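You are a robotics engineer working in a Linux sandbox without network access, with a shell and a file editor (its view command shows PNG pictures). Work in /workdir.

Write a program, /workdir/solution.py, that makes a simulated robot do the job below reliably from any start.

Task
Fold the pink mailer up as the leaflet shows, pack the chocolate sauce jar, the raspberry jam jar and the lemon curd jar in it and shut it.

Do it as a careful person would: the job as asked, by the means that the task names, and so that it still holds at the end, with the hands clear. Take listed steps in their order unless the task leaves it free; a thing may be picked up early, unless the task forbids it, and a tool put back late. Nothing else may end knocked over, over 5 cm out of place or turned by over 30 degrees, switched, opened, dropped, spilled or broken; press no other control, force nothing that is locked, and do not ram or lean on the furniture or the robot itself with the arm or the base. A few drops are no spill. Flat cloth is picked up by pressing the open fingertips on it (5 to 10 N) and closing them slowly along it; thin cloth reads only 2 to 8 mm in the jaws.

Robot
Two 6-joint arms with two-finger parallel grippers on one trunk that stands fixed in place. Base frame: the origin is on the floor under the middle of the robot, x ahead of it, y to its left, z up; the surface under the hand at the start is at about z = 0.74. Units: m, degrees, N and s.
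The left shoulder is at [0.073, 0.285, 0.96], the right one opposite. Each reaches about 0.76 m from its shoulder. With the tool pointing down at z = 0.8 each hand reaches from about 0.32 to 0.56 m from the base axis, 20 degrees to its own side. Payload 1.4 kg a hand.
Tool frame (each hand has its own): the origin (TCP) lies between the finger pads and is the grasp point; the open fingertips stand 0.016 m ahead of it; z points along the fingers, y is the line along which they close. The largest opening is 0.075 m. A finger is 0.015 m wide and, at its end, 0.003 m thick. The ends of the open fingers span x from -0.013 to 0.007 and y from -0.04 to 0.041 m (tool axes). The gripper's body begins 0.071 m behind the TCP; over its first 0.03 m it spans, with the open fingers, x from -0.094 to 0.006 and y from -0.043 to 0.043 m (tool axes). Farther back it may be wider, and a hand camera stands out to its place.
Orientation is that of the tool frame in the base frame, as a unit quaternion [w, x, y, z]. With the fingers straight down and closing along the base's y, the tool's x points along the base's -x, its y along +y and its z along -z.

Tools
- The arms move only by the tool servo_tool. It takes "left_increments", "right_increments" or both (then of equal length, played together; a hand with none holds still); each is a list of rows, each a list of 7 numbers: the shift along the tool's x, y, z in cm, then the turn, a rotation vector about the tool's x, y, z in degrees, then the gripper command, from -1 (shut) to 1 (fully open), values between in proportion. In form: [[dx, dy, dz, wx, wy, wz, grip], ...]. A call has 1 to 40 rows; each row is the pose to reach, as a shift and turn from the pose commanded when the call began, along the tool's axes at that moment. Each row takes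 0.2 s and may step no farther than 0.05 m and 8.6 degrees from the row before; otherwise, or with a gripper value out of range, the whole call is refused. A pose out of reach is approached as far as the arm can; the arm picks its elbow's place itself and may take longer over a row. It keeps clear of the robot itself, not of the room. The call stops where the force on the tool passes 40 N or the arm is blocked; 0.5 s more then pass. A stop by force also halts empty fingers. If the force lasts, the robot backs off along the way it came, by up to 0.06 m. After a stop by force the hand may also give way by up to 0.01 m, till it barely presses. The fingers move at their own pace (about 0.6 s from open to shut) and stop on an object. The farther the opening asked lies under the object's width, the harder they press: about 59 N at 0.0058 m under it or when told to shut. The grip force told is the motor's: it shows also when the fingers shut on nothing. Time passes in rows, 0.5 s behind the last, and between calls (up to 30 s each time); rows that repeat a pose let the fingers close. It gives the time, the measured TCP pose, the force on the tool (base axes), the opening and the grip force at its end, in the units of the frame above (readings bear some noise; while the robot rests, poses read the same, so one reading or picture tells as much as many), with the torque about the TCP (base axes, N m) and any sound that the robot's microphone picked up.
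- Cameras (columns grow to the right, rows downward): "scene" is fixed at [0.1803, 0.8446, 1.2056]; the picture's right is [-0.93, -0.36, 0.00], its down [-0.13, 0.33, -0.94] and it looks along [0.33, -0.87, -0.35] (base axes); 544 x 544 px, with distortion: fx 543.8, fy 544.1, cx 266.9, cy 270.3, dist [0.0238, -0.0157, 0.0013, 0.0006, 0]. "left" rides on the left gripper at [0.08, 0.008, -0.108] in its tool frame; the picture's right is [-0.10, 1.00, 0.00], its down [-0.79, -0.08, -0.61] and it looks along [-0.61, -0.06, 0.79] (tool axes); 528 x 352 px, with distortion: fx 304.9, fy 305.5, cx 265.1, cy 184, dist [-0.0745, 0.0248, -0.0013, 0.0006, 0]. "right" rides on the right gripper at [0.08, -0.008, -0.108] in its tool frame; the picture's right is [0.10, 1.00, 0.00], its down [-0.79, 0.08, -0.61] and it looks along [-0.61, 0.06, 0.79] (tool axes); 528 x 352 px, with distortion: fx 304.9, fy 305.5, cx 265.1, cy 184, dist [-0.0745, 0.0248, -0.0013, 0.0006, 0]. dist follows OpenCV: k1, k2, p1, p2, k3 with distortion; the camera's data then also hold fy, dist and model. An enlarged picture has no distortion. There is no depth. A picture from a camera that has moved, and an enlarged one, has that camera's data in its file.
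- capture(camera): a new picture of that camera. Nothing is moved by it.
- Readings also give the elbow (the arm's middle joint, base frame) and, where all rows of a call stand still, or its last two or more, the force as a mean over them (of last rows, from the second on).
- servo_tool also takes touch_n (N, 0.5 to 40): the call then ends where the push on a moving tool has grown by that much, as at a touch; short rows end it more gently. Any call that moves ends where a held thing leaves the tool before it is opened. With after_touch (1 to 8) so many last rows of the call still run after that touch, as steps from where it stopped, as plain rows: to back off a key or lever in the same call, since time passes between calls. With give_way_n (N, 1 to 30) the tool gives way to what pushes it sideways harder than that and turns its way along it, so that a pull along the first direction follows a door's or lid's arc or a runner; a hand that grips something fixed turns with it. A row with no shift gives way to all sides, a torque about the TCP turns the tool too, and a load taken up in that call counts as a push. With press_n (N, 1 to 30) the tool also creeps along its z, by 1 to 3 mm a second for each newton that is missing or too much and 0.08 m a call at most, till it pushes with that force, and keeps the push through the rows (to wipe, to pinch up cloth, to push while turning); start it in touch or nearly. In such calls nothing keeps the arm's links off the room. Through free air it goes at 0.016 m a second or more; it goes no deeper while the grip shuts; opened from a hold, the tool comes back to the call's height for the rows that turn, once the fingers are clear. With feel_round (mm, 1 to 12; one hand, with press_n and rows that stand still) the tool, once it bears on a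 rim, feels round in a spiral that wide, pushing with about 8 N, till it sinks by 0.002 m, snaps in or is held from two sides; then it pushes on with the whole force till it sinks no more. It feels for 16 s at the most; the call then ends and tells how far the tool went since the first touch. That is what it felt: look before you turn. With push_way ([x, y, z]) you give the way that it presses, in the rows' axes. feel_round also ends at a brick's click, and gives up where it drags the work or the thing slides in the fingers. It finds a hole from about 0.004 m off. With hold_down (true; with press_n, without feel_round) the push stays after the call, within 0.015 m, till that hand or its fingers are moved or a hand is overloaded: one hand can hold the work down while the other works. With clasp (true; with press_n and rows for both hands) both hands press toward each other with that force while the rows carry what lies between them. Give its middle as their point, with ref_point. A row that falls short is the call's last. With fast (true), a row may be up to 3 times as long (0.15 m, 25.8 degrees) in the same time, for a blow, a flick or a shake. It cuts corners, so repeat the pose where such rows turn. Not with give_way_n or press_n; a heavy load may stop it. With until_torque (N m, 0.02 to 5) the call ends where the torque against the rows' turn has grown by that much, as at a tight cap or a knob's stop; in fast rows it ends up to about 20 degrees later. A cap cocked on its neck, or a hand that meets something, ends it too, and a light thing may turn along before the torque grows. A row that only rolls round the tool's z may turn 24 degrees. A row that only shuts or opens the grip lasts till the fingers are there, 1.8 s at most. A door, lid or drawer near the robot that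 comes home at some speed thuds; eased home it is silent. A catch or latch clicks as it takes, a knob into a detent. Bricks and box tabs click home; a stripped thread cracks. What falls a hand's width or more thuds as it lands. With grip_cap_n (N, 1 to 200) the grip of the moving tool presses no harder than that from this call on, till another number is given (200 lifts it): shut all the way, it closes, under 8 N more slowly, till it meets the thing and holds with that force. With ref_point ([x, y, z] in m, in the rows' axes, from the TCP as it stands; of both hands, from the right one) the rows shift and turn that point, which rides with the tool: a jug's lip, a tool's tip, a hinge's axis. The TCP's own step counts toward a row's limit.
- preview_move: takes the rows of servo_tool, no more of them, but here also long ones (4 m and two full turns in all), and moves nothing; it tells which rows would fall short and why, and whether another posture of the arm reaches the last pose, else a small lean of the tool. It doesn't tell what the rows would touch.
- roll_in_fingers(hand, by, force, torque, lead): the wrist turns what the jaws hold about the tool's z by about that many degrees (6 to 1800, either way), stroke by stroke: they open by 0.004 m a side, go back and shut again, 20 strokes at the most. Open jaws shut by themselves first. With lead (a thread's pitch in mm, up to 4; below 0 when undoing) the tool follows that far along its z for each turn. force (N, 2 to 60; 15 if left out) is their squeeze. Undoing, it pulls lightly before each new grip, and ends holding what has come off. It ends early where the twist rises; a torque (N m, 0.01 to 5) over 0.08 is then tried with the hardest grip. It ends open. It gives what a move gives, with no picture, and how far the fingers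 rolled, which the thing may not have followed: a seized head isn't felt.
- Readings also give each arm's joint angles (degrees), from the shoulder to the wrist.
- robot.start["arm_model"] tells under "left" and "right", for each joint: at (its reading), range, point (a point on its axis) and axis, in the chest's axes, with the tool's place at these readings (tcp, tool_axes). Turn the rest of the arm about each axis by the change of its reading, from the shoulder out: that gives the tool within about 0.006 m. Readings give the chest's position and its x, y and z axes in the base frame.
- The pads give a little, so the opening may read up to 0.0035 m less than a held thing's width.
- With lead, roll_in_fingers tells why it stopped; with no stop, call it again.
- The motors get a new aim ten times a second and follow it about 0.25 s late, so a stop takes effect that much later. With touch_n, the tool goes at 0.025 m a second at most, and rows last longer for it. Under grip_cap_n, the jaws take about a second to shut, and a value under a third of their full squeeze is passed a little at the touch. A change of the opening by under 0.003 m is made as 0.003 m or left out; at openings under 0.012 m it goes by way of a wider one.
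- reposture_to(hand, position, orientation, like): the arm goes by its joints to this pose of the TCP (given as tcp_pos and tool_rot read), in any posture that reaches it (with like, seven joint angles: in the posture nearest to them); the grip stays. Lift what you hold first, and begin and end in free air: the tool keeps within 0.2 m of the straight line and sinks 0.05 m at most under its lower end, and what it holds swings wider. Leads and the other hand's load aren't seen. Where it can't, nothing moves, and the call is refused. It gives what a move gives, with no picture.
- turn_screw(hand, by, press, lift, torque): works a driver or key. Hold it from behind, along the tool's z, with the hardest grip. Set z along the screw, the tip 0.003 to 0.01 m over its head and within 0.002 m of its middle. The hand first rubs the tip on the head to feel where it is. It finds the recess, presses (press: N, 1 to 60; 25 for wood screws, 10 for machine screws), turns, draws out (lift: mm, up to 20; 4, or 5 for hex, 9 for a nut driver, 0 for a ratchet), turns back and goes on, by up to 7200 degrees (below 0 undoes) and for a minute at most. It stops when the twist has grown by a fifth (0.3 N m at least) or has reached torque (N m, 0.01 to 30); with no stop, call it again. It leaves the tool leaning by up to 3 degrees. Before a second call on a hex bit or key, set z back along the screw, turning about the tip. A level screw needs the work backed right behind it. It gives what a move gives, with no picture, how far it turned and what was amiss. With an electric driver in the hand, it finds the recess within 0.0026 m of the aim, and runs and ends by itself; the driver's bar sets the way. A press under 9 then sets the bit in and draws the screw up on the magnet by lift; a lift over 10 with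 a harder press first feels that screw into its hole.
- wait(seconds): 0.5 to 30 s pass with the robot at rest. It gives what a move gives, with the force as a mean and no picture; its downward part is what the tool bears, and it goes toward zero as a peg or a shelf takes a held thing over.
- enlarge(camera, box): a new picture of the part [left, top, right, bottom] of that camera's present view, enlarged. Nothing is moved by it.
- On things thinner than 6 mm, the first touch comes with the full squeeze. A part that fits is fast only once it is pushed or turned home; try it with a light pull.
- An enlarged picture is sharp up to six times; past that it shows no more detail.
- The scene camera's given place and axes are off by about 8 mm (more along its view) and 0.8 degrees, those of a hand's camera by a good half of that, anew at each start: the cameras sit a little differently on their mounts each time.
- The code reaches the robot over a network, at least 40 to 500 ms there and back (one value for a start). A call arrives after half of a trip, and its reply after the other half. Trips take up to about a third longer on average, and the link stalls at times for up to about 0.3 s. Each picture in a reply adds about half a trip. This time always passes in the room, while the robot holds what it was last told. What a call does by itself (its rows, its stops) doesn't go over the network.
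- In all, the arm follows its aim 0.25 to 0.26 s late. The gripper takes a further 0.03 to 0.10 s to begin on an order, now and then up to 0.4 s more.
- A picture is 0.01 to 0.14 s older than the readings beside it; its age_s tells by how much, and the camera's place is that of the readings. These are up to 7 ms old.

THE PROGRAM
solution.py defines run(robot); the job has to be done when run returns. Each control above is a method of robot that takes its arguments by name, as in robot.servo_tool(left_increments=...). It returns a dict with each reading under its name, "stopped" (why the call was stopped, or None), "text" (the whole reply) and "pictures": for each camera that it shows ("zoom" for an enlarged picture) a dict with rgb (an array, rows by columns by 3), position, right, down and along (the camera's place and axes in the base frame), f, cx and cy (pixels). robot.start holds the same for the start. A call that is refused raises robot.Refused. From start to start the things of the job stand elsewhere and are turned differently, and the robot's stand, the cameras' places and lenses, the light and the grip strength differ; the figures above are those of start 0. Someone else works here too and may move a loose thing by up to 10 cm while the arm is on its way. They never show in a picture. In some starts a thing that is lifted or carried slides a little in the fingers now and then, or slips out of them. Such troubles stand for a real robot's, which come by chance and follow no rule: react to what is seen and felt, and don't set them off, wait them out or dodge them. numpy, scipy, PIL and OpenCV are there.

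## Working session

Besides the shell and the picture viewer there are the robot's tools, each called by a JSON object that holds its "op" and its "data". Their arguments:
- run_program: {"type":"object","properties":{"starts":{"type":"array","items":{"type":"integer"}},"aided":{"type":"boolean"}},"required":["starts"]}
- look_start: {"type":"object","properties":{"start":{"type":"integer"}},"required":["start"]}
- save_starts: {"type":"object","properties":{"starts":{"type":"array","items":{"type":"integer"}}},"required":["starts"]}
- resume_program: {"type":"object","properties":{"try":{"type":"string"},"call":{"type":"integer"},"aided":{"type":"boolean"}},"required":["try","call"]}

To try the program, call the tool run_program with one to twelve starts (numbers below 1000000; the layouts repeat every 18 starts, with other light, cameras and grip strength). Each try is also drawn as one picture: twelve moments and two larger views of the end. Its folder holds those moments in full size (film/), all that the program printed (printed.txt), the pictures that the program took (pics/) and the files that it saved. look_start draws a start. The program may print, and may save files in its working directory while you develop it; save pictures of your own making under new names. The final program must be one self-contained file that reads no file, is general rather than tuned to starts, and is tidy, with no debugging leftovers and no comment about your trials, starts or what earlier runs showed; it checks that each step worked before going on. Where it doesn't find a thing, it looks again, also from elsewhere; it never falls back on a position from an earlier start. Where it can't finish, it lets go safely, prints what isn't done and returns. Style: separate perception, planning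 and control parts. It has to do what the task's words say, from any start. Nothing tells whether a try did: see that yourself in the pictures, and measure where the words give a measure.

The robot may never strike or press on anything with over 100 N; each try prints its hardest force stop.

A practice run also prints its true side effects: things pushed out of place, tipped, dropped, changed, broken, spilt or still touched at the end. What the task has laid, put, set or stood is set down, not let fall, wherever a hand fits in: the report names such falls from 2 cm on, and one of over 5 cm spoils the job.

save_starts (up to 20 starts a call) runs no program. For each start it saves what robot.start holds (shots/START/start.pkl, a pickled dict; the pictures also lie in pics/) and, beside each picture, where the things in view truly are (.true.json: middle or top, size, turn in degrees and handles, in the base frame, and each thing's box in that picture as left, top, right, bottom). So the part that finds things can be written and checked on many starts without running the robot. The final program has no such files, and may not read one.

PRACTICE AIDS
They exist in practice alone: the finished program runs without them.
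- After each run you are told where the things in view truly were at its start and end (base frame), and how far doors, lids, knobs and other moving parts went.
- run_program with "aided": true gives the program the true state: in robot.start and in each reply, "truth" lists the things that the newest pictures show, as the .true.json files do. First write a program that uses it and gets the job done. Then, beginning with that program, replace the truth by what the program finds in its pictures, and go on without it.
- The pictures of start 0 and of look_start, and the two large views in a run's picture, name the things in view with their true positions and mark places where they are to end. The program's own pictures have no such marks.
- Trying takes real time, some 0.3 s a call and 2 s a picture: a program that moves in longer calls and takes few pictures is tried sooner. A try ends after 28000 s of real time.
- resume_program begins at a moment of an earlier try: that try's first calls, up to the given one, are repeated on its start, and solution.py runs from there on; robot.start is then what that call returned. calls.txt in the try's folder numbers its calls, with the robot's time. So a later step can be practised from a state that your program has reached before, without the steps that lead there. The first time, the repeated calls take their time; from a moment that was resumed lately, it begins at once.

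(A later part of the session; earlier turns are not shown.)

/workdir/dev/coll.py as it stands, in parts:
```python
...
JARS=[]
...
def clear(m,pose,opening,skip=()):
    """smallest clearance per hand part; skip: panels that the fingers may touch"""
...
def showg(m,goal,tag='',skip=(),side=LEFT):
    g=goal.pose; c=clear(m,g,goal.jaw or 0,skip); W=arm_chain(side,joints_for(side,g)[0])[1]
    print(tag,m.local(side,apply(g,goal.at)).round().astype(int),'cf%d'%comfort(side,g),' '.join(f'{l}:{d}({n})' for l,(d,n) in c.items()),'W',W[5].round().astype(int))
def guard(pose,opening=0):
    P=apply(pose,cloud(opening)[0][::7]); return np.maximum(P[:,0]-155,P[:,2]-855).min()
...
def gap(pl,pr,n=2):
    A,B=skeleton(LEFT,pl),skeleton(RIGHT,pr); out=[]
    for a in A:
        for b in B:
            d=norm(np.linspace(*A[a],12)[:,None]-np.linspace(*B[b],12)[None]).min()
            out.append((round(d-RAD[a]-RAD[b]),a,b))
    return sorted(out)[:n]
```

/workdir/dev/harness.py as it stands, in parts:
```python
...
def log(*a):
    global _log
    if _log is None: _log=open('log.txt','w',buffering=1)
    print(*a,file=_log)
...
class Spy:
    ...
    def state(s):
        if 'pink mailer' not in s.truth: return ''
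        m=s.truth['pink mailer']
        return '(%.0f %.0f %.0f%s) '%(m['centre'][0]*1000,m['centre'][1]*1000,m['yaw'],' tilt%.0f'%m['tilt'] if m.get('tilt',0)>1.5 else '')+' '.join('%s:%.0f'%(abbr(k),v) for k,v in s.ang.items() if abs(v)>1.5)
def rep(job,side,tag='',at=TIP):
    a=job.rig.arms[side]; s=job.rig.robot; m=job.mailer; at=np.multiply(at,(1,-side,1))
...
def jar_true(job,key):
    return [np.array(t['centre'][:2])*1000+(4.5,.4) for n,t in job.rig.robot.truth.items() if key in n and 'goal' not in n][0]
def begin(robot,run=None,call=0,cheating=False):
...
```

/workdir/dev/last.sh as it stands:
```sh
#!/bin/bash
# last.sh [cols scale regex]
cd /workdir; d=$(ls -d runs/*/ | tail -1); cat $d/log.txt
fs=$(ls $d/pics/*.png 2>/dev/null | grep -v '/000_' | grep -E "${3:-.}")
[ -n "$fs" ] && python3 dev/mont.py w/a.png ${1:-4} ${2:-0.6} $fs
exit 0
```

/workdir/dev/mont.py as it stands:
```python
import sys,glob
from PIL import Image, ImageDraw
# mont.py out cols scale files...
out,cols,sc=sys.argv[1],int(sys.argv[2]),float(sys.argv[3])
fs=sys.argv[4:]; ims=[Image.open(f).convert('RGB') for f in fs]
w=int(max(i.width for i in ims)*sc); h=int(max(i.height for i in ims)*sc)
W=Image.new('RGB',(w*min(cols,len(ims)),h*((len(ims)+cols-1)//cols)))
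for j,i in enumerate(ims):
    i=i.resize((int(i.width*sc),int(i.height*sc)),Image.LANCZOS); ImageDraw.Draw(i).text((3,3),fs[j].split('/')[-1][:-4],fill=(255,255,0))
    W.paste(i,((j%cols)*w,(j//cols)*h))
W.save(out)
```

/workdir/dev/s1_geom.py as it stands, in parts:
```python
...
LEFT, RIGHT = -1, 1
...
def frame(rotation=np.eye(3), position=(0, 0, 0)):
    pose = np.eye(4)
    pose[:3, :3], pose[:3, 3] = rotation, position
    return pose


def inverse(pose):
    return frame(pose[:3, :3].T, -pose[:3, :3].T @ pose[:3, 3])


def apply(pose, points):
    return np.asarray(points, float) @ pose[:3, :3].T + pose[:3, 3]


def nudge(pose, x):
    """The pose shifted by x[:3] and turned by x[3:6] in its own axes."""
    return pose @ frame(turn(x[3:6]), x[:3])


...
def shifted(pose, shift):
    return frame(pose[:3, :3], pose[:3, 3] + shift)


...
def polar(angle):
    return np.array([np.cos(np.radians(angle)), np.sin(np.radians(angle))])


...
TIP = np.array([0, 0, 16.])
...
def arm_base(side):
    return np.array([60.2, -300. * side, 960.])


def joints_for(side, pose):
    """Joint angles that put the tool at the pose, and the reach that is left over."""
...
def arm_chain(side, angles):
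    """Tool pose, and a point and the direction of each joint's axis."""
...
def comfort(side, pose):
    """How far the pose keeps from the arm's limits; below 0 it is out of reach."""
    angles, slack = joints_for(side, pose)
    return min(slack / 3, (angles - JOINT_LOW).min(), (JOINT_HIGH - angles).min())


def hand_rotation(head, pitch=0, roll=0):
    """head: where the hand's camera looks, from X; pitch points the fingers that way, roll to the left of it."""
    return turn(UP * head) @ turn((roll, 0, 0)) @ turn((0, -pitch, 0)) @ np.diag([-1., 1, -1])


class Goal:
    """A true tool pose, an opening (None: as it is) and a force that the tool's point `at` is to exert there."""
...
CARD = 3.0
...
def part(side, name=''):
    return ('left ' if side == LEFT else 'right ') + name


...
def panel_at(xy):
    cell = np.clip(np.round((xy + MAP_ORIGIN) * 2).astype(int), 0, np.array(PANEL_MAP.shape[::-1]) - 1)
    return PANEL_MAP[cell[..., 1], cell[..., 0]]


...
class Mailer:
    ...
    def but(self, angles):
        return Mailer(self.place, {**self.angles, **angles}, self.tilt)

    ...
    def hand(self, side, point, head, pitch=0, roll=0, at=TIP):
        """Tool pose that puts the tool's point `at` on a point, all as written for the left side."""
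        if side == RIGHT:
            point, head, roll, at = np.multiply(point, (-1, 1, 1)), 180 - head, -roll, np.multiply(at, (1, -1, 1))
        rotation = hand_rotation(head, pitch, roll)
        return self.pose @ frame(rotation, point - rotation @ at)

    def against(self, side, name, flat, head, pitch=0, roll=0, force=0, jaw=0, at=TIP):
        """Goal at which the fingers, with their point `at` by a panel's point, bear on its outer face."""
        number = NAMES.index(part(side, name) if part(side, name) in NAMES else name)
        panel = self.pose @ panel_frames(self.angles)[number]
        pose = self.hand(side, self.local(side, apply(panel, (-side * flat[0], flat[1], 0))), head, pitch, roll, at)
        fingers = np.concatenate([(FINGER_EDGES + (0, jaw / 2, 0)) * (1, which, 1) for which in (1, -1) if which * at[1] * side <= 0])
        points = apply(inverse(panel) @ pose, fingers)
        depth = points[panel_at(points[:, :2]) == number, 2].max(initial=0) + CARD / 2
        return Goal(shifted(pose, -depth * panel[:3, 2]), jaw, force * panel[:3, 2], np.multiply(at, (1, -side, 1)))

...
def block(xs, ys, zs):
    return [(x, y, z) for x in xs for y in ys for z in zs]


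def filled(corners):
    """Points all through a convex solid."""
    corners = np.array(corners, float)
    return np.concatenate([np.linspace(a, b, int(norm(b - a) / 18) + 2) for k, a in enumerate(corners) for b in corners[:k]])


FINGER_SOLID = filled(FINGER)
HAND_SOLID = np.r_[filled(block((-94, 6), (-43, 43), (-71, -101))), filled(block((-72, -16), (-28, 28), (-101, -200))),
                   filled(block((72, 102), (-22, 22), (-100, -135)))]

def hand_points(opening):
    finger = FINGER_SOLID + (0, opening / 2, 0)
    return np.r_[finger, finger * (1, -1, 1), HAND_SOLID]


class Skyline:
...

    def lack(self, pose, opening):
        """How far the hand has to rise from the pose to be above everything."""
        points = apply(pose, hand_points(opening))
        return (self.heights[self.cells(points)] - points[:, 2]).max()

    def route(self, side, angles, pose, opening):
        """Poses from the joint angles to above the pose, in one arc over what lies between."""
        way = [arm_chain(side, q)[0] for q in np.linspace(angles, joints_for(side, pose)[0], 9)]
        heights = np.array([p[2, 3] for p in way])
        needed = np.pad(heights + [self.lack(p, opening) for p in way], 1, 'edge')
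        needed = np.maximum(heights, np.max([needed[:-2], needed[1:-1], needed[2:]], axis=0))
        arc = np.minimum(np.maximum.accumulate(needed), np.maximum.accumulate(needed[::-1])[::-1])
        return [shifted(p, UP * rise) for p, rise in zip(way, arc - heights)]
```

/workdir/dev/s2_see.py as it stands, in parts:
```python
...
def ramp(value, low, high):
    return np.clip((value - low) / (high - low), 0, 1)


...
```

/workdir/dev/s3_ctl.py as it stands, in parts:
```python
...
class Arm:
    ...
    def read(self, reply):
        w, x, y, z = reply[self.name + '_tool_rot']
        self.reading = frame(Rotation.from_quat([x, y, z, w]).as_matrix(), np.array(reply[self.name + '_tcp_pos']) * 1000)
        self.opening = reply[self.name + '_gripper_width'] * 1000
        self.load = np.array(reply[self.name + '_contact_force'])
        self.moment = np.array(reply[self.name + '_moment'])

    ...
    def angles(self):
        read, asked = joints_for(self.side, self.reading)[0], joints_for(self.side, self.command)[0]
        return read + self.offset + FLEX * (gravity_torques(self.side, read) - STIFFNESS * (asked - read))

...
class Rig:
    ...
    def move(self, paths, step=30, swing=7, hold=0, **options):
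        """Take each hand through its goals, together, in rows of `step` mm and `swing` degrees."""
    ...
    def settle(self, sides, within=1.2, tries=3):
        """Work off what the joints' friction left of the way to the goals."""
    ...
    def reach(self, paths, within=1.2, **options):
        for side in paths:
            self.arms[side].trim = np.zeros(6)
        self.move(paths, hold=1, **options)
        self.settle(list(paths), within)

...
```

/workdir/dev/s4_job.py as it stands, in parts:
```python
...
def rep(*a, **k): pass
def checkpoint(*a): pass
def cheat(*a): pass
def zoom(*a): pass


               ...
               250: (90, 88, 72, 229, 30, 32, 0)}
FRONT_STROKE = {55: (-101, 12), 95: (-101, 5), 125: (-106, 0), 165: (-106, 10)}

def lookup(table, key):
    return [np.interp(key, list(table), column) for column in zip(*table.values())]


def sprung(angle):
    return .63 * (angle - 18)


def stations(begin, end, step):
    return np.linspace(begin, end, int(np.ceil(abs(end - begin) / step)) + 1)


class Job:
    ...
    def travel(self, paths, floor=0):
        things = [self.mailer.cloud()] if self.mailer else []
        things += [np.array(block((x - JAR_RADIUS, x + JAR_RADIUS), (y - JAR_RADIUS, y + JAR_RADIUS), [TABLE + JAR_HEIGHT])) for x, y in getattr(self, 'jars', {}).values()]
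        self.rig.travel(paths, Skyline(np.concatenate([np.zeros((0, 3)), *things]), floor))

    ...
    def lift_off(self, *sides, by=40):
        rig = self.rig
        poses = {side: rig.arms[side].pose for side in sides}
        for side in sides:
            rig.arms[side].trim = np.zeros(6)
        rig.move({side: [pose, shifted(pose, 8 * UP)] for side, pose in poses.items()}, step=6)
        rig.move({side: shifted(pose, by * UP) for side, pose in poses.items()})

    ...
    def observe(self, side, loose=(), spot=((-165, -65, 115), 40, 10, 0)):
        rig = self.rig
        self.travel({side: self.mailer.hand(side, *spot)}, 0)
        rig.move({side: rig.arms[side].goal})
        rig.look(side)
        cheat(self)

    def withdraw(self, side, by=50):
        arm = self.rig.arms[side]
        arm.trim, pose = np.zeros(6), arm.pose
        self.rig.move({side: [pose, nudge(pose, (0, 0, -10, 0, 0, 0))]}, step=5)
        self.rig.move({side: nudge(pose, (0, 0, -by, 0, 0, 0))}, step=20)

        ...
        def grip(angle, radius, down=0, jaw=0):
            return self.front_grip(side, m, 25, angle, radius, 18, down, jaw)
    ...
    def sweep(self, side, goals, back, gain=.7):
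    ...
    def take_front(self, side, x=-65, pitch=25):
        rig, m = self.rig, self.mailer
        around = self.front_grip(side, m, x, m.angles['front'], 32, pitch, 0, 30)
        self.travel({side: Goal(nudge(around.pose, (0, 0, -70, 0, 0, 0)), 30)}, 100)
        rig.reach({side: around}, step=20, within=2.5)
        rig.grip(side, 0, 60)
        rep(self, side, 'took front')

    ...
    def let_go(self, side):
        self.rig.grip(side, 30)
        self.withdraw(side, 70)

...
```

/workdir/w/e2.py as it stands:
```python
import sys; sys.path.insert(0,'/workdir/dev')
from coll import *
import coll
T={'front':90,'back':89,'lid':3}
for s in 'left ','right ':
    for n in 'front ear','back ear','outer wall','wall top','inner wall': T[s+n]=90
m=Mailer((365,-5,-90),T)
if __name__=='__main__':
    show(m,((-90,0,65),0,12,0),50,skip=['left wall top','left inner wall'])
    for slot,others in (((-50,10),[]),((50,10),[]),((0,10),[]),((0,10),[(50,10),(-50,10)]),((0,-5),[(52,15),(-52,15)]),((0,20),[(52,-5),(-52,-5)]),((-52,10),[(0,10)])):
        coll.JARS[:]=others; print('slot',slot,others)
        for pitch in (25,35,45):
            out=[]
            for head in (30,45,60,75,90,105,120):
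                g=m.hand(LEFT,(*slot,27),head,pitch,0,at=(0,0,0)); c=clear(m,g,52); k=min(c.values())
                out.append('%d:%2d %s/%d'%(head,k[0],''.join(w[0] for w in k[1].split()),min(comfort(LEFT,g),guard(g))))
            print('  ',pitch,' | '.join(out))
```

View /workdir/w/leaf.png

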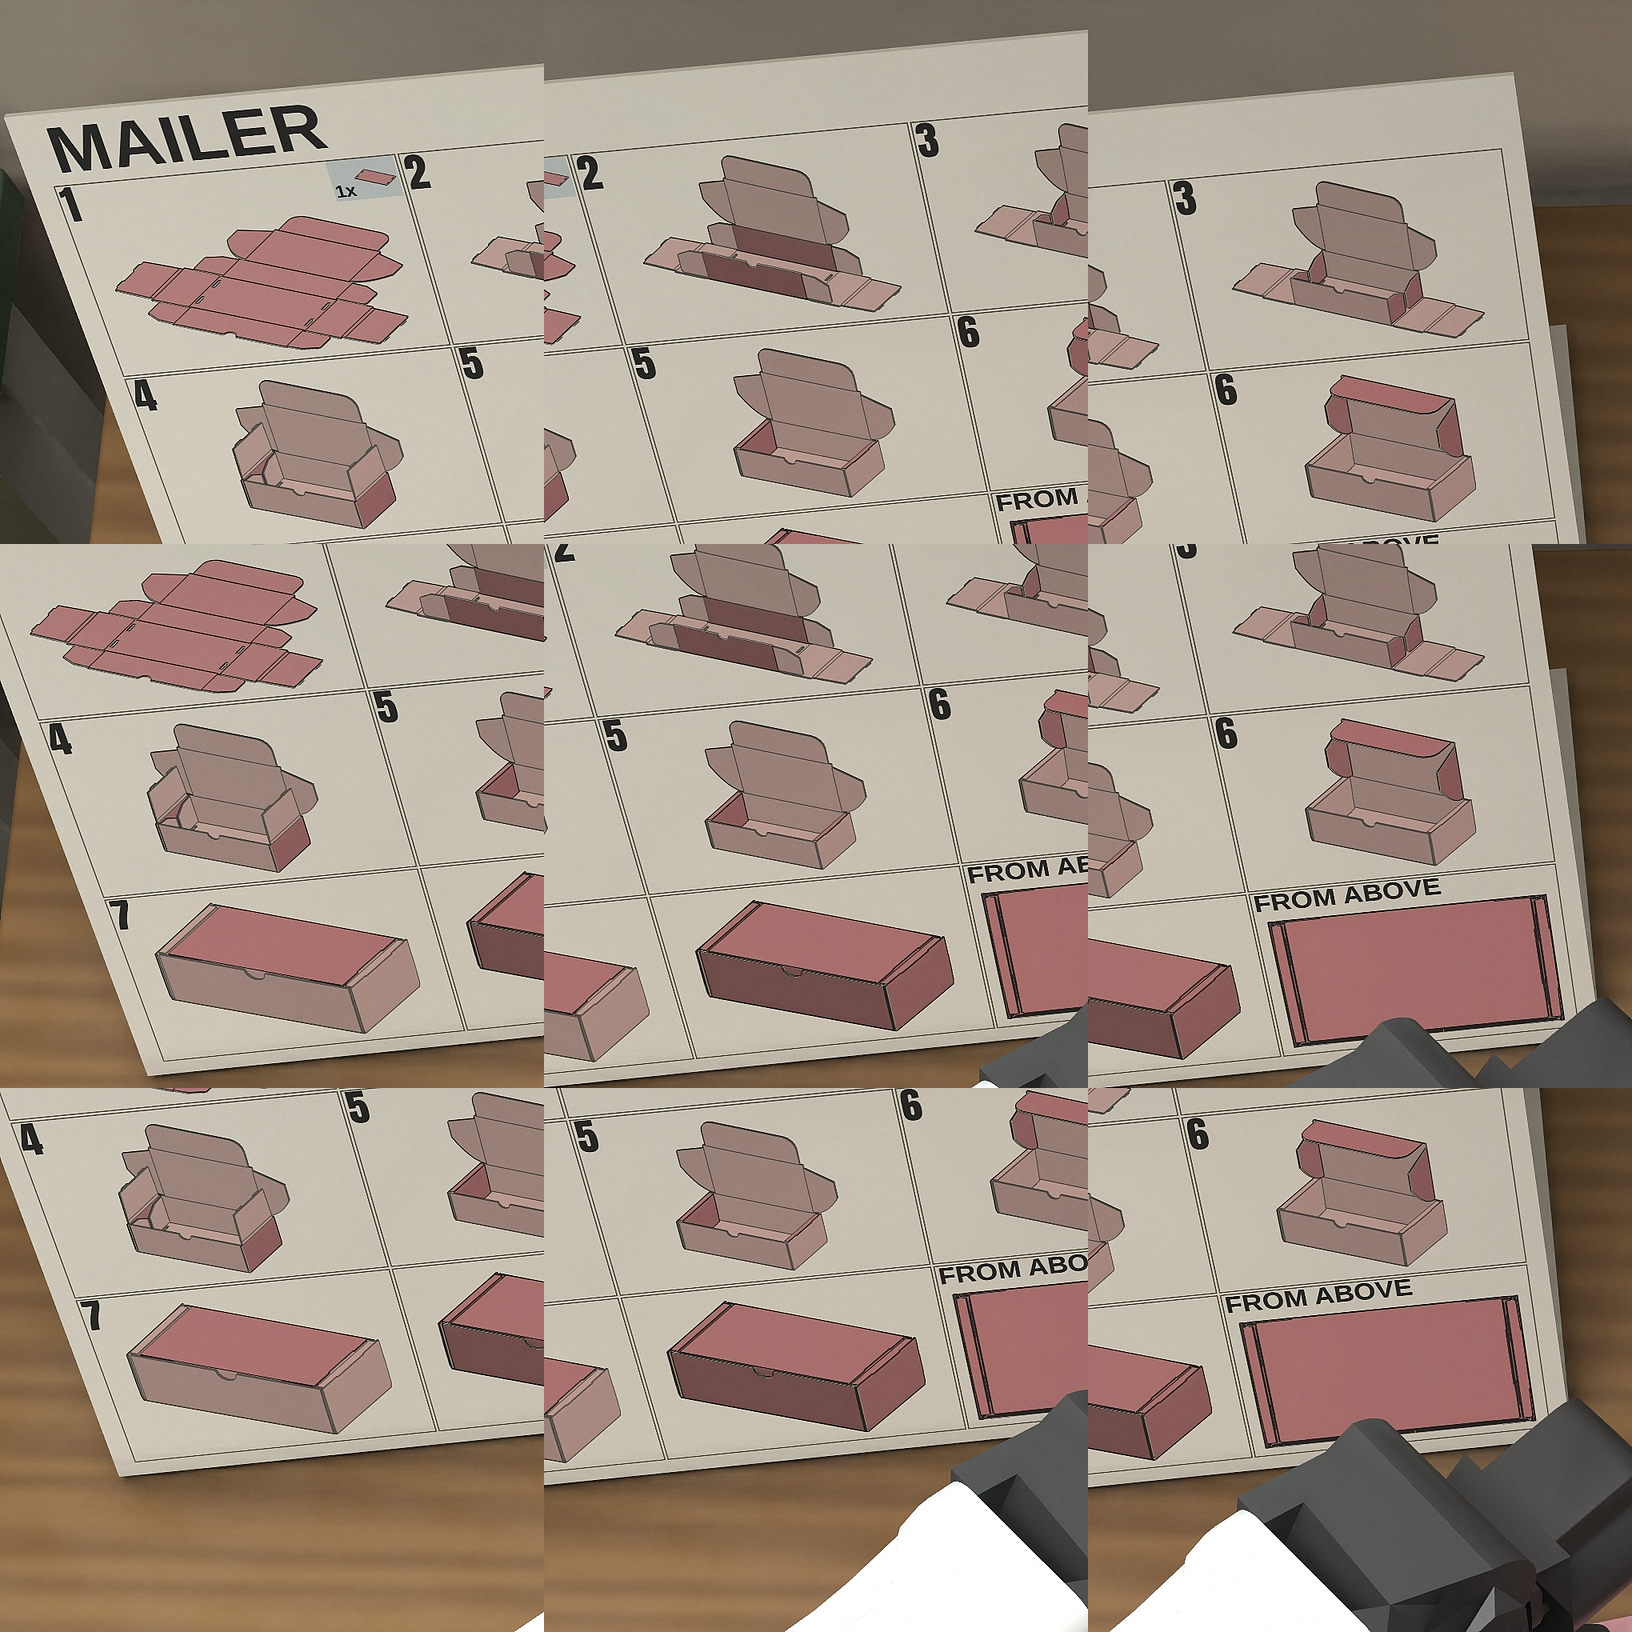

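```bash
cd /workdir; python3 dev/mont.py w/a.png 2 0.9 runs/050_start9/pics/582_zoom.png runs/050_start9/pics/581_left.png; ls runs/050_start9/pics | head -30; ls runs/050_start9; tail -3 runs/050_start9/calls.txt
```

```text
519_zoom.json
519_zoom.png
529_right.json
529_right.png
540_left.json
540_left.png
581_left.json
581_left.png
582_zoom.json
582_zoom.png
calls.txt
ck_465.pkl
ck_474.pkl
ck_494.pkl
ck_498.pkl
ck_503.pkl
ck_514.pkl
film
film.png
log.txt
pics
printed.txt
shots.pkl
solution.py
512 863.1 s servo_tool
513 863.3 s capture
514 863.6 s enlarge
```

View /workdir/w/a.png

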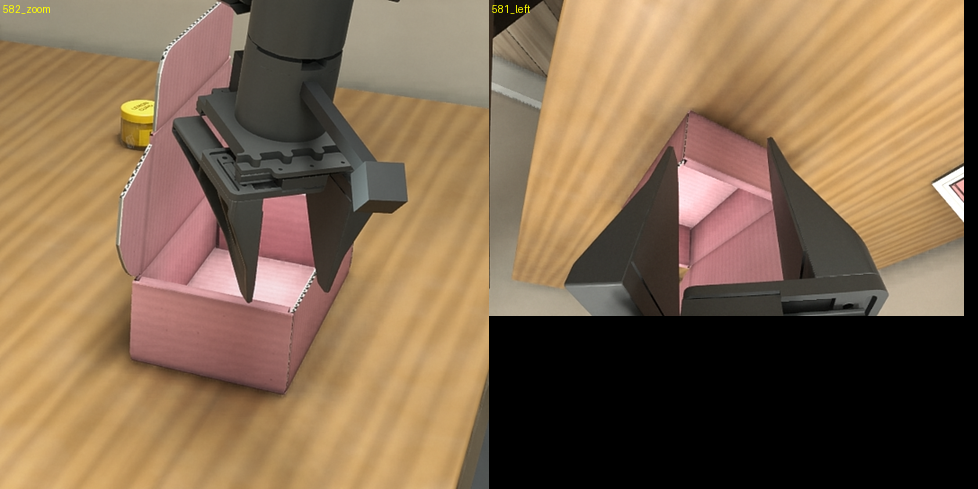

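```bash
cd /workdir; python3 - <<'E'
import re
p='dev/s1_geom.py'; s=open(p).read()
s=s.replace('''    def against(self, side, name, flat, head, pitch=0, roll=0, force=0, jaw=0, at=TIP):
        """Goal at which the fingers, with their point `at` by a panel's point, bear on its outer face."""''','''    def against(self, side, name, flat, head, pitch=0, roll=0, force=0, jaw=0, at=TIP, face=1):
        """Goal at which the fingers, their point `at` by a panel's point, bear on its outer (1) or inner (-1) face."""''')
s=s.replace('''        depth = points[panel_at(points[:, :2]) == number, 2].max(initial=0) + CARD / 2
        return Goal(shifted(pose, -depth * panel[:3, 2]), jaw, force * panel[:3, 2], np.multiply(at, (1, -side, 1)))''','''        depth = (face * points[panel_at(points[:, :2]) == number, 2]).max(initial=0) + CARD / 2
        push = face * panel[:3, 2]
        return Goal(shifted(pose, -depth * push), jaw, force * push, np.multiply(at, (1, -side, 1)))''')
s=s.replace('''def hand_points(opening):
    finger = FINGER_SOLID + (0, opening / 2, 0)
    return np.r_[finger, finger * (1, -1, 1), HAND_SOLID]
''','''WRIST_SOLID = filled(block((-76, 45), (-25, 25), (-25, 25)))


def hand_points(side, pose, opening):
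    """Points all through the fingers, the hand, its camera and the wrist's housing."""
    finger = FINGER_SOLID + (0, opening / 2, 0)
    _, points, axes = arm_chain(side, joints_for(side, pose)[0])
    housing = frame(np.c_[-axes[4], axes[3], np.cross(axes[3], axes[4])], points[4])
    return np.r_[apply(pose, np.r_[finger, finger * (1, -1, 1), HAND_SOLID]), apply(housing, WRIST_SOLID)]
''')
s=s.replace('''    def lack(self, pose, opening):
        """How far the hand has to rise from the pose to be above everything."""
        points = apply(pose, hand_points(opening))''','''    def lack(self, side, pose, opening):
        """How far the hand has to rise from the pose to be above everything."""
        points = hand_points(side, pose, opening)''')
s=s.replace("self.lack(p, opening)","self.lack(side, p, opening)")
open(p,'w').write(s)
E
cat > w/e4.py <<'E'
from e2 import *
from s4_job import *
m0=m
g=m.hand(LEFT,(0,0,27),0,20,0,at=(0,0,0))
h=apply(inverse(m.pose),hand_points(LEFT,g,50)[-len(WRIST_SOLID):]); print(h.min(0),h.max(0))
h=apply(inverse(m.pose)@g,coll.housing(g)); print(h.min(0),h.max(0))
hold=lambda m:m.hand(RIGHT,(-65,-56.5,33),0,25,0,at=(4,0,16))
for a,h,p,r in ((14,60,45,20),(0,60,45,20),(-20,60,38,15),(-40,60,30,10),(-55,60,25,5)):
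    m=m0.but({'lid':a}); g=m.against(LEFT,'lid',(-70,205),h,p,r,face=-1)
    showg(m,g,a,skip=['lid']); print('     gap',gap(g.pose,hold(m),1))
for lid in (0,-20):
  m=m0.but({'lid':lid})
  for slot in (-49,0):
    coll.JARS[:]=[(x,0) for x in (-49,0,49) if x!=slot]; out=[]
    for pitch in (20,30,40):
      for head in (0,15,30):
        g=m.hand(LEFT,(slot,0,27),head,pitch,0,at=(0,0,0)); c=clear(m,g,56); k=min(c.values())
        out.append('%d/%d:%2d %s/%d'%(pitch,head,k[0],''.join(w[0] for w in k[1].split()),min(comfort(LEFT,g),guard(g))))
    print(lid,slot,' | '.join(out))
E
cd w; python3 e4.py
```

```text
[-67.9 -53.3 163.1] [ 57.5  75.1 241. ]
[-67.9 -53.  159.2] [ 57.2  74.8 244.9]
14 [-70  32 146] cf48 tip:13(tuck) finger:0(tuck) body:27(tuck) cam:81(tuck) wrist:95(tuck) W [ 285   66 1037]
     gap [(66, 'hand', 'hand')]
0 [-70  55 150] cf52 tip:12(tuck) finger:4(tuck) body:39(tuck) cam:96(tuck) wrist:107(tuck) W [ 308   66 1040]
     gap [(75, 'hand', 'hand')]
-20 [-70  85 146] cf55 tip:12(tuck) finger:8(tuck) body:52(tuck) cam:103(left wall top) wrist:120(tuck) W [ 360   66 1051]
     gap [(98, 'hand', 'hand')]
-40 [-70 112 131] cf39 tip:13(tuck) finger:11(tuck) body:64(tuck) cam:111(left wall top) wrist:134(tuck) W [ 415   64 1048]
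     gap [(122, 'hand', 'hand')]
-55 [-70 127 114] cf29 tip:14(tuck) finger:13(tuck) body:74(tuck) cam:109(left wall top) wrist:144(tuck) W [ 452   70 1037]
     gap [(141, 'hand', 'hand')]
0 -49 20/0: 0 t/53 | 20/15: 0 l/56 | 20/30: 0 l/57 | 30/0: 0 t/60 | 30/15: 0 l/56 | 30/30: 0 f/53 | 40/0: 0 t/54 | 40/15: 0 f/47 | 40/30: 0 f/43
0 0 20/0: 0 t/43 | 20/15: 0 l/45 | 20/30: 0 l/47 | 30/0: 0 t/53 | 30/15: 0 l/57 | 30/30: 0 l/60 | 40/0: 0 t/57 | 40/15: 0 f/54 | 40/30: 0 l/51
-20 -49 20/0: 7 b/53 | 20/15: 4 f/56 | 20/30: 0 l/57 | 30/0: 5 f/60 | 30/15: 1 f/56 | 30/30: 0 f/53 | 40/0: 5 f/54 | 40/15: 0 f/47 | 40/30: 0 f/43
-20 0 20/0: 7 b/43 | 20/15: 6 f/45 | 20/30: 0 l/47 | 30/0: 5 f/53 | 30/15: 1 f/57 | 30/30: 3 j/60 | 40/0: 5 f/57 | 40/15: 0 f/54 | 40/30: 0 f/51
```

```bash
cd /workdir; python3 - <<'E'
p='dev/s4_job.py'; s=open(p).read()
s=s.replace('''FRONT_STROKE = ''','''LEAN_STROKE = {-60: (25, 5), -40: (30, 10), -20: (38, 15), 0: (45, 20)}
WING_STROKE = {-22: (0, -40), 10: (10, -40), 45: (20, -35), 90: (30, -30), 135: (40, -20), 170: (45, -10)}
FRONT_STROKE = ''')
s+='''
    def hold_front(self, side, down=8):
        self.take_front(side)
        goal = self.rig.arms[side].goal
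        self.rig.move({side: Goal(goal.pose, 0, -down * UP, (4, 0, 16))}, hold=1)

    def lean_lid(self, side, top=-52):
        rig, m = self.rig, self.mailer
        rest, after = m.angles['lid'], -sprung(-top)

        def goal(angle, load=0):
            return m.but({'lid': angle}).against(side, 'lid', (-70, 205), 60, *lookup(LEAN_STROKE, angle), 2.3 * load, face=-1)
        first = goal(rest + 12).pose
        self.travel({side: Goal(nudge(first, (0, 0, -60, 0, 0, 0)), 0)}, 0)
        rig.reach({side: first}, step=20, within=3)
        self.sweep(side, [goal(a, ramp(rest - a, -5, 20)) for a in stations(rest - 5, top, 16)], [goal(a) for a in stations(top + 8, after + 12, 12)])
        self.withdraw(side, 50)
        self.mailer = m.but({'lid': after})

    def pack_jar(self, side, name, slot):
        rig, arm, m = self.rig, self.rig.arms[side], self.mailer
        place = self.jars.pop(name)
        out = place - arm_base(side)[:2]
        head = np.degrees(np.arctan2(out[1], out[0]))
        pitch = next((p for p in (20, 25, 30, 35) if comfort(side, frame(hand_rotation(head, p), (*place, TABLE + 60))) > 8), 40)
        pick = frame(hand_rotation(head, pitch), (*place, TABLE + 24))
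        self.travel({side: Goal(shifted(pick, 50 * UP), OPENING)}, 30)
        rig.reach({side: pick}, step=15, within=2.5)
        rig.grip(side, 0, 30)
        rep(self, side, 'jar %d' % pitch, (0, 0, 0))
        put = m.hand(side, (slot, 0, 24 + CARD), 0, pitch, at=(0, 0, 0))
        rig.move({side: shifted(pick, 25 * UP)}, step=12)
        self.travel({side: shifted(put, 75 * UP)}, 25)
        rig.settle([side], 2)
        rep(self, side, 'over', (0, 0, 0))
        rig.move({side: [shifted(put, 10 * UP)]}, step=15, hold=1)
        rig.settle([side], 1.5)
        rig.move({side: Goal(put, force=-3 * UP, at=(0, 0, 0))}, step=4, hold=1)
        rep(self, side, 'down', (0, 0, 0))
        rig.move({side: [put, Goal(put, 54)]}, hold=2)
        rep(self, side, 'open', (0, 0, 0))
        rig.move({side: shifted(put, 75 * UP)}, step=12)

    def fold_wing(self, side, top=170):
        rig, m = self.rig, self.mailer
        name = part(side, 'wing')
        rest, after = m.angles[name], sprung(top)

        def goal(angle, load=0):
            return m.but({name: angle, 'lid': m.angles['lid'] + 5 * load * polar(angle)[0]}).against(side, 'wing', (-135, 178), 90, *lookup(WING_STROKE, angle), 2.4 * load)
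        first = goal(rest - 18).pose
        self.travel({side: Goal(nudge(first, (0, 0, -70, 0, 0, 0)), 0)}, 0)
        rig.reach({side: first}, step=20, within=2.5)
        rep(self, side, 'by ' + name)
        self.sweep(side, [goal(a, ramp(a - rest, -10, 20)) for a in stations(rest + 5, top, 20)], [goal(a) for a in stations(top - 10, after - 18, 15)])
        self.withdraw(side, 60)
        self.mailer = m.but({name: after})
'''
open(p,'w').write(s)
E
cat > solution.py <<'E'
import sys; sys.path.insert(0,'/workdir/dev')
from harness import *
def jars(job): log({k:(np.round(np.array(t['centre'])*1000).astype(int),t.get('tilt')) for k,t in job.rig.robot.truth.items() if 'jar' in k and 'goal' not in k})
@guarded
def run(robot):
    job=begin(robot,'050_start9',514,True); cheat(job); rig=job.rig
    job.jars={k:jar_true(job,k) for k in('raspberry','chocolate','lemon')}
    job.hold(LEFT,(-96,0,67),0,3,15,0,16); job.lift_off(LEFT); cheat(job)
    job.hold_front(RIGHT); cheat(job); job.lean_lid(LEFT); job.let_go(RIGHT); job.rest(RIGHT); job.observe(LEFT); checkpoint(job,'leant')
    job.pack_jar(LEFT,'raspberry',-49); job.rest(LEFT); jars(job)
    job.pack_jar(RIGHT,'chocolate',0); jars(job)
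    job.pack_jar(RIGHT,'lemon',-49); job.observe(RIGHT); zoom(job); jars(job); checkpoint(job,'packed')
E
```

```text
(no output)
```

{"op": "resume_program", "data": {"try": "050_start9", "call": 514, "aided": true}}

```text
start 9: the program ran to its end; ended at 989 s after 69 calls; force stops 0; side effects: none; picture: runs/051_start9/film.png
truly, at the start (base frame, m): pink mailer middle [0.32, 0.003, 0.741], turned -96.0 degrees; chocolate sauce jar middle [0.465, -0.246, 0.759], turned 82.0 degrees; pink mailer inside top [0.324, 0.003, 0.743], turned -96.0 degrees; raspberry jam jar middle [0.472, 0.331, 0.759], turned -133.0 degrees; lemon curd jar middle [0.571, -0.195, 0.759], turned -107.0 degrees; pink mailer left outer wall middle [0.333, 0.137, 0.741], turned to -0.0 degrees (shut 90.0, open 0.0); pink mailer left wall top middle [0.337, 0.172, 0.741], turned to 0.0 degrees (shut 90.0, open 0.0); pink mailer left front ear middle [0.246, 0.136, 0.741], turned to -0.0 degrees (shut 90.0, open 0.0); pink mailer left inner wall middle [0.341, 0.206, 0.741], turned to 0.0 degrees (shut 90.0, open 0.0); pink mailer left back ear middle [0.419, 0.119, 0.741], turned to 0.0 degrees (shut 90.0, open 0.0); pink mailer front wall middle [0.232, 0.012, 0.741], turned to 0.0 degrees (shut 90.0, open 0.0); pink mailer back wall middle [0.407, -0.006, 0.741], turned to -0.0 degrees (shut 90.0, open 0.0); pink mailer left lid wing middle [0.505, 0.1, 0.741], turned to 0.0 degrees (shut 90.0, open 0.0); pink mailer right inner wall middle [0.299, -0.2, 0.741], turned to 0.0 degrees (shut 90.0, open 0.0); pink mailer lid middle [0.493, -0.015, 0.741], turned to -0.0 degrees (shut 90.0, open 0.0); pink mailer right wall top middle [0.302, -0.166, 0.741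], turned to 0.0 degrees (shut 90.0, open 0.0)
truly, at the end (base frame, m): pink mailer middle [0.367, -0.015, 0.741], turned -89.0 degrees; chocolate sauce jar middle [0.369, -0.022, 0.762], turned 178.0 degrees; pink mailer inside top [0.371, -0.015, 0.743], turned -89.0 degrees; raspberry jam jar middle [0.365, 0.032, 0.762], turned 134.0 degrees; lemon curd jar middle [0.369, -0.077, 0.762], turned -17.0 degrees; pink mailer right wall top middle [0.368, -0.115, 0.804], turned to 92.6 degrees (shut 90.0, open 0.0); pink mailer right outer wall middle [0.368, -0.118, 0.773], turned to 89.6 degrees (shut 90.0, open 0.0); pink mailer right inner wall middle [0.368, -0.111, 0.773], turned to 86.7 degrees (shut 90.0, open 0.0); pink mailer right back ear middle [0.4, -0.114, 0.772], turned to 89.5 degrees (shut 90.0, open 0.0); pink mailer front wall middle [0.31, -0.016, 0.773], turned to 89.7 degrees (shut 90.0, open 0.0); pink mailer lid middle [0.444, -0.014, 0.856], turned to -20.9 degrees (shut 90.0, open 0.0); pink mailer left lid wing middle [0.443, 0.102, 0.856], turned to -0.0 degrees (shut 90.0, open 0.0); pink mailer back wall middle [0.424, -0.014, 0.773], turned to 89.2 degrees (shut 90.0, open 0.0); pink mailer left wall top middle [0.365, 0.085, 0.805], turned to 86.7 degrees (shut 90.0, open 0.0); pink mailer tuck flap middle [0.475, -0.013, 0.932], turned to -0.8 degrees (shut 90.0, open 0.0); pink mailer left outer wall middle [0.365, 0.089, 0.773], turned to 89.6 degrees (shut 90.0, open 0.0)
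truly, parts that move: pink mailer left outer wall turns from 90 (shut) to 0 (open) degrees: -0 at the start, -0 to 90.4 on the way, 89.6 at the end; pink mailer left wall top turns from 90 (shut) to 0 (open) degrees: 0 at the start, 0 to 98.2 on the way, 86.7 at the end; pink mailer left front ear turns from 90 (shut) to 0 (open) degrees: -0 at the start, -0 to 91.7 on the way, 89.5 at the end; pink mailer left inner wall turns from 90 (shut) to 0 (open) degrees: 0 at the start, 0 to 109.8 on the way, 92.7 at the end; pink mailer left back ear turns from 90 (shut) to 0 (open) degrees: 0 at the start, 0 to 92.2 on the way, 89.5 at the end; pink mailer front wall turns from 90 (shut) to 0 (open) degrees: 0 at the start, 0 to 90.1 on the way, 89.7 at the end; pink mailer back wall turns from 90 (shut) to 0 (open) degrees: -0 at the start, -0 to 89.4 on the way, 89.2 at the end; pink mailer left lid wing turns from 90 (shut) to 0 (open) degrees: 0 at the start, 0 to 0 on the way, -0 at the end
```

```bash
cd /workdir; ls runs/051_start9/pics | tail -4; dev/last.sh 2 0.8 "$(ls runs/051_start9/pics/*.png | tail -2 | xargs -n1 basename | tr '\n' '|' | sed 's/|$//')" | sed -E 's/(l|r)(ow|fe|be):9[01] //g; s/front:9. //'
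```

```text
653_right.json
653_right.png
654_zoom.json
654_zoom.png
#518 hold l [-93   2  67] miss [ 1 -2  0] w0/34 F [ 0  0 17] (362 -12 -90) lwt:87 liw:94 back:89 riw:86 lid:3 rwt:93 rfe:90
#523 took front r [-62 -57  35] miss [1 0 0] w2/56 F [0 0 0] (366 -11 -89) lwt:87 liw:93 back:89 riw:86 lid:3 rwt:93 rfe:90
#527 sweep l [-70  58 150] miss [ 0 -1  0] w0/33 F [-2 -4 -1] (366 -11 -89) lwt:87 liw:93 back:88 riw:86 lid:-2 rwt:93 rfe:90
#529 sweep l [-71  92 142] miss [1 1 0] w0/33 F [-1 -3  0] (368 -11 -90) lwt:87 liw:93 back:86 riw:87 lid:-18 rwt:93 rfe:90
#531 sweep l [-69 124 118] miss [-1  0  0] w0/33 F [-2 -5  0] (368 -12 -90) lwt:87 liw:93 back:85 riw:87 lid:-44 rwt:93 rfe:90
#532 sweep l [-69 124 118] miss [-1  0  0] w0/34 F [ 0 -2  2] (368 -12 -90) lwt:87 liw:93 back:85 riw:87 lid:-44 rwt:93 rfe:90
#533 sprung l [-71  68 148] miss [1 0 1] w0/33 F [1 1 1] (368 -12 -90) lwt:87 liw:93 back:85 riw:87 lid:-21 rwt:93 rfe:90
== CK 542 leant t=910.1 (367 -15 -89) lwt:87 liw:93 back:89 riw:87 lid:-21 rwt:93 rfe:90
   believed [371.5 -14.6 -89. ] back:89 lid:-21 lwt:87 liw:93 rwt:93 riw:87
#546 jar 20 l [-344  111   23] miss [0 0 1] w43/27 F [0 2 0] (367 -15 -89) lwt:87 liw:93 back:89 riw:87 lid:-21 rwt:93 rfe:90
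#549 over l [-49   0 100] miss [0 0 2] w43/27 F [ 1  1 -1] (367 -15 -89) lwt:87 liw:93 back:89 riw:87 lid:-21 rwt:93 rfe:90
#551 down l [-53  -6  25] miss [4 6 2] w43/27 F [ 0 -1  2] (367 -15 -89) lwt:87 liw:93 back:89 riw:87 lid:-21 rwt:93 rfe:90
#552 open l [-49  -2  27] miss [0 2 0] w54/0 F [ 0 -1  0] (367 -15 -89) lwt:87 liw:93 back:89 riw:87 lid:-21 rwt:93 rfe:90
{'chocolate sauce jar': (array([ 485, -338,  759]), 0), 'raspberry jam jar': (array([365,  32, 762]), 0), 'lemon curd jar': (array([ 555, -311,  759]), 0)}
#558 jar 20 r [-326  111   22] miss [1 1 2] w42/26 F [ 1 -2  0] (367 -15 -89) lwt:87 liw:93 back:89 riw:87 lid:-21 rwt:93 rfe:90
#563 over r [  0   0 102] miss [0 0 0] w42/26 F [ 0  0 -1] (367 -15 -89) lwt:87 liw:93 back:89 riw:87 lid:-21 rwt:93 rfe:90
#566 down r [-2 -4 27] miss [2 4 0] w42/26 F [1 2 4] (367 -15 -89) lwt:87 liw:93 back:89 riw:87 lid:-21 rwt:93 rfe:90
#567 open r [-1 -1 27] miss [1 1 0] w54/0 F [0 0 1] (367 -15 -89) lwt:87 liw:93 back:89 riw:87 lid:-21 rwt:93 rfe:90
{'chocolate sauce jar': (array([369, -22, 762]), 0), 'raspberry jam jar': (array([365,  32, 762]), 0), 'lemon curd jar': (array([ 555, -311,  759]), 0)}
#573 jar 20 r [-300  183   23] miss [ 0 -1  1] w42/27 F [0 0 0] (367 -15 -89) lwt:87 liw:93 back:89 riw:87 lid:-21 rwt:93 rfe:90
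#575 over r [-51   0 103] miss [ 2  0 -1] w42/26 F [0 0 0] (367 -15 -89) lwt:87 liw:93 back:89 riw:87 lid:-21 rwt:93 rfe:90
#577 down r [-52  -4  28] miss [ 3  4 -1] w41/26 F [-1 -1  4] (367 -15 -89) lwt:87 liw:93 back:89 riw:87 lid:-21 rwt:93 rfe:90
#578 open r [-51  -2  29] miss [ 2  2 -2] w54/0 F [0 1 0] (367 -15 -89) lwt:87 liw:93 back:89 riw:87 lid:-21 rwt:93 rfe:90
{'chocolate sauce jar': (array([369, -22, 762]), 0), 'raspberry jam jar': (array([365,  32, 762]), 0), 'lemon curd jar': (array([369, -77, 762]), 0)}
== CK 583 packed t=988.6 (367 -15 -89) lwt:87 liw:93 back:89 riw:87 lid:-21 rwt:93 rfe:90
   believed [371.5 -14.6 -89. ] back:89 lid:-21 lwt:87 liw:93 rwt:93 riw:87
```

View /workdir/w/a.png

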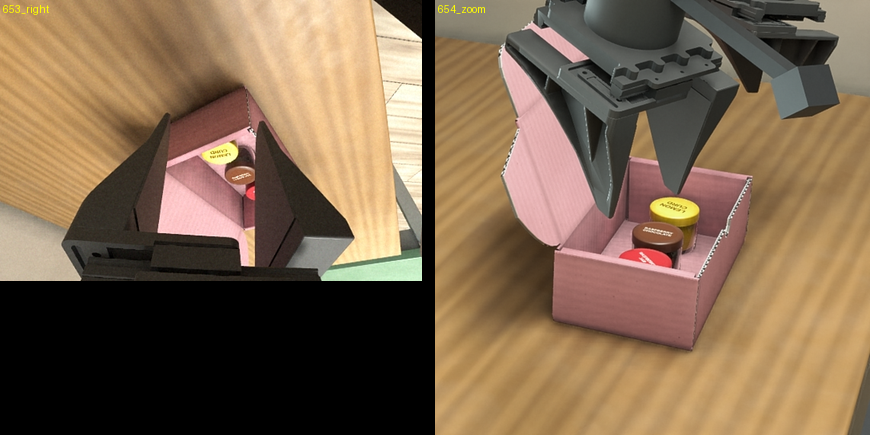

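```bash
cd /workdir
python3 - <<'E'
p='/workdir/dev/harness.py'; s=open(p).read()
s=s.replace("""for k,v in s.ang.items() if abs(v)>1.5)
def rep""","""for k,v in s.ang.items() if abs(v)>1.5 and not (abs(v-90)<4.5 and k.split()[-1] in('wall','top','ear','front','back') and s.ang.get('left wall top',0)>70 and s.ang.get('right wall top',0)>70))
def rep""")
open(p,'w').write(s)
E
cat > solution.py <<'E'
import sys; sys.path.insert(0,'/workdir/dev')
from harness import *
@guarded
def run(robot):
    job=begin(robot,'051_start9',583,True); cheat(job); rig=job.rig
    job.hold_front(RIGHT,10); cheat(job); job.fold_wing(LEFT); job.let_go(RIGHT); job.rest(RIGHT); job.observe(LEFT); checkpoint(job,'wing')
    job.hold_front(LEFT,10); cheat(job); job.fold_wing(RIGHT); job.let_go(LEFT); job.rest(LEFT); job.observe(RIGHT); zoom(job); checkpoint(job,'wings')
E
```

```text
(no output)
```

{"op": "resume_program", "data": {"try": "051_start9", "call": 583, "aided": true}}

```text
start 9: the program ran to its end; ended at 1074 s after 58 calls; force stops 0; side effects: none; picture: runs/052_start9/film.png
truly, at the start (base frame, m): pink mailer middle [0.32, 0.003, 0.741], turned -96.0 degrees; chocolate sauce jar middle [0.465, -0.246, 0.759], turned 82.0 degrees; pink mailer inside top [0.324, 0.003, 0.743], turned -96.0 degrees; raspberry jam jar middle [0.472, 0.331, 0.759], turned -133.0 degrees; lemon curd jar middle [0.571, -0.195, 0.759], turned -107.0 degrees; pink mailer left outer wall middle [0.333, 0.137, 0.741], turned to -0.0 degrees (shut 90.0, open 0.0); pink mailer left wall top middle [0.337, 0.172, 0.741], turned to 0.0 degrees (shut 90.0, open 0.0); pink mailer left front ear middle [0.246, 0.136, 0.741], turned to -0.0 degrees (shut 90.0, open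 0.0); pink mailer left inner wall middle [0.341, 0.206, 0.741], turned to 0.0 degrees (shut 90.0, open 0.0); pink mailer left back ear middle [0.419, 0.119, 0.741], turned to 0.0 degrees (shut 90.0, open 0.0); pink mailer front wall middle [0.232, 0.012, 0.741], turned to 0.0 degrees (shut 90.0, open 0.0); pink mailer back wall middle [0.407, -0.006, 0.741], turned to -0.0 degrees (shut 90.0, open 0.0); pink mailer left lid wing middle [0.505, 0.1, 0.741], turned to 0.0 degrees (shut 90.0, open 0.0); pink mailer right inner wall middle [0.299, -0.2, 0.741], turned to 0.0 degrees (shut 90.0, open 0.0); pink mailer lid middle [0.493, -0.015, 0.741], turned to -0.0 degrees (shut 90.0, open 0.0); pink mailer right wall top middle [0.302, -0.166, 0.741], turned to 0.0 degrees (shut 90.0, open 0.0)
truly, at the end (base frame, m): pink mailer middle [0.372, -0.002, 0.741], turned -85.0 degrees; chocolate sauce jar middle [0.376, -0.01, 0.762], turned -178.0 degrees; pink mailer inside top [0.376, -0.002, 0.743], turned -85.0 degrees; raspberry jam jar middle [0.368, 0.044, 0.762], turned 137.0 degrees; lemon curd jar middle [0.379, -0.062, 0.762], turned -11.0 degrees; pink mailer right wall top middle [0.381, -0.102, 0.804], turned to 92.3 degrees (shut 90.0, open 0.0); pink mailer right lid wing middle [0.433, -0.113, 0.86], turned to 1.3 degrees (shut 90.0, open 0.0); pink mailer right outer wall middle [0.381, -0.106, 0.773], turned to 89.6 degrees (shut 90.0, open 0.0); pink mailer right inner wall middle [0.38, -0.098, 0.773], turned to 87.0 degrees (shut 90.0, open 0.0); pink mailer left lid wing middle [0.394, 0.094, 0.858], turned to 85.3 degrees (shut 90.0, open 0.0); pink mailer front wall middle [0.316, -0.007, 0.773], turned to 90.0 degrees (shut 90.0, open 0.0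); pink mailer lid middle [0.424, 0.002, 0.859], turned to 2.2 degrees (shut 90.0, open 0.0); pink mailer left wall top middle [0.364, 0.097, 0.805], turned to 86.6 degrees (shut 90.0, open 0.0); pink mailer back wall middle [0.428, 0.002, 0.773], turned to 91.1 degrees (shut 90.0, open 0.0); pink mailer left outer wall middle [0.364, 0.101, 0.773], turned to 89.6 degrees (shut 90.0, open 0.0); pink mailer left inner wall middle [0.365, 0.094, 0.774], turned to 92.7 degrees (shut 90.0, open 0.0)
truly, parts that move: pink mailer left outer wall turns from 90 (shut) to 0 (open) degrees: -0 at the start, -0 to 90.4 on the way, 89.6 at the end; pink mailer left wall top turns from 90 (shut) to 0 (open) degrees: 0 at the start, 0 to 86.8 on the way, 86.6 at the end; pink mailer left front ear turns from 90 (shut) to 0 (open) degrees: -0 at the start, -0 to -0 on the way, -0 at the end; pink mailer left inner wall turns from 90 (shut) to 0 (open) degrees: 0 at the start, 0 to 98.8 on the way, 92.7 at the end; pink mailer left back ear turns from 90 (shut) to 0 (open) degrees: 0 at the start, 0 to 90 on the way, 89.5 at the end; pink mailer front wall turns from 90 (shut) to 0 (open) degrees: 0 at the start, 0 to 91.2 on the way, 90 at the end; pink mailer back wall turns from 90 (shut) to 0 (open) degrees: -0 at the start, -0 to 91.2 on the way, 91.1 at the end; pink mailer left lid wing turns from 90 (shut) to 0 (open) degrees: 0 at the start, 0 to 162.8 on the way, 85.3 at the end
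```

```bash
cd /workdir; cat > dev/l.sh <<'E'
#!/bin/bash
# l.sh [n pictures] [cols] [scale]
cd /workdir; d=$(ls -d runs/*/ | tail -1); cat $d/log.txt
[ -n "$1" ] && python3 dev/mont.py w/a.png ${2:-$1} ${3:-0.8} $(ls -v $d/pics/*.png | tail -$1)
exit 0
E
chmod +x dev/l.sh; dev/l.sh 2
```

```text
#586 took front r [-61 -58  35] miss [-1  1  0] w2/56 F [ 0 -1  0] (370 -14 -88) lid:-20
#590 by left wing l [-126  108  107] miss [0 0 0] w0/43 F [-1 -3  0] (370 -14 -88) lid:-20
#591 sweep l [-135   81  112] miss [-1  5  4] w0/44 F [ 0  2 -1] (370 -14 -88) lW:5 lid:-20
#593 sweep l [-135   51  122] miss [5 2 5] w0/43 F [-2  2 -1] (370 -14 -88 tilt2) lW:25 lid:-20
#595 sweep l [-104   42  138] miss [-2 -3 -4] w0/43 F [-1  1 -2] (370 -15 -88) lW:74 lid:-18
#597 sweep l [-75  47 141] miss [-2 -4 -7] w0/43 F [-2  0  0] (370 -15 -88) lW:116 lid:-21
#599 sweep l [-59  64 129] miss [ 3 -3 -1] w0/43 F [-3 -4  0] (370 -15 -88) lW:144 lid:-28
#601 sweep l [-52  75 123] miss [ 1 -2 -1] w0/43 F [-3 -2  1] (370 -15 -88) lW:163 lid:-29
#602 sprung l [-106   39  133] miss [-1  1  0] w0/44 F [-1 -1  0] (370 -15 -88) lW:87 lid:-21
== CK 611 wing t=1029.5 (368 -17 -88) lW:87 lid:-21
   believed [372.5 -16.6 -88. ] front:90 back:89 lid:-21 lfe:90 lbe:90 low:90 lwt:87 liw:93 lW:87 rfe:90 rbe:90 row:90 rwt:92 riw:87
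#614 took front l [-62 -57  35] miss [1 0 0] w2/56 F [-2 -2  1] (370 -16 -88) lW:87 lid:-21
#619 by right wing r [-126  109  107] miss [-1  0  0] w0/40 F [0 0 0] (370 -16 -88) lW:87 lid:-21
#620 sweep r [-132   83  119] miss [-5  3 -3] w0/40 F [-1  2  1] (370 -16 -88) lW:87 lid:-21 rW:3
#622 sweep r [-132   58  129] miss [ 2 -4 -3] w0/40 F [-1  2 -1] (370 -16 -88) lW:87 lid:-21 rW:12
#624 sweep r [-107   49  140] miss [  1 -10  -6] w0/40 F [-2  3  1] (370 -16 -88) lW:87 lid:10 rW:8
#626 sweep r [-93  59 143] miss [ 16 -16  -9] w0/40 F [-8  2  6] (371 -16 -87) lW:87 lid:10 rW:4
#628 sweep r [-79  85 148] miss [ 23 -23 -20] w0/40 F [-15   2  12] (380 2 -81) lW:88 lid:11 tuck:-2
#630 sweep r [-80 104 154] miss [ 30 -30 -33] w0/40 F [-15   2  16] (380 2 -81) lW:87 lid:4
#631 sprung r [-101   53  147] miss [ -5 -13 -14] w0/40 F [1 0 1] (373 -4 -85) lW:85 lid:10 rW:7 tuck:-2
== CK 641 wings t=1073.2 (372 -2 -85) lW:85 lid:2
   believed [376.5  -1.6 -85. ] front:90 back:91 lid:2 lfe:90 lbe:90 low:90 lwt:87 liw:93 lW:85 rfe:90 rbe:90 row:90 rwt:92 riw:87
```

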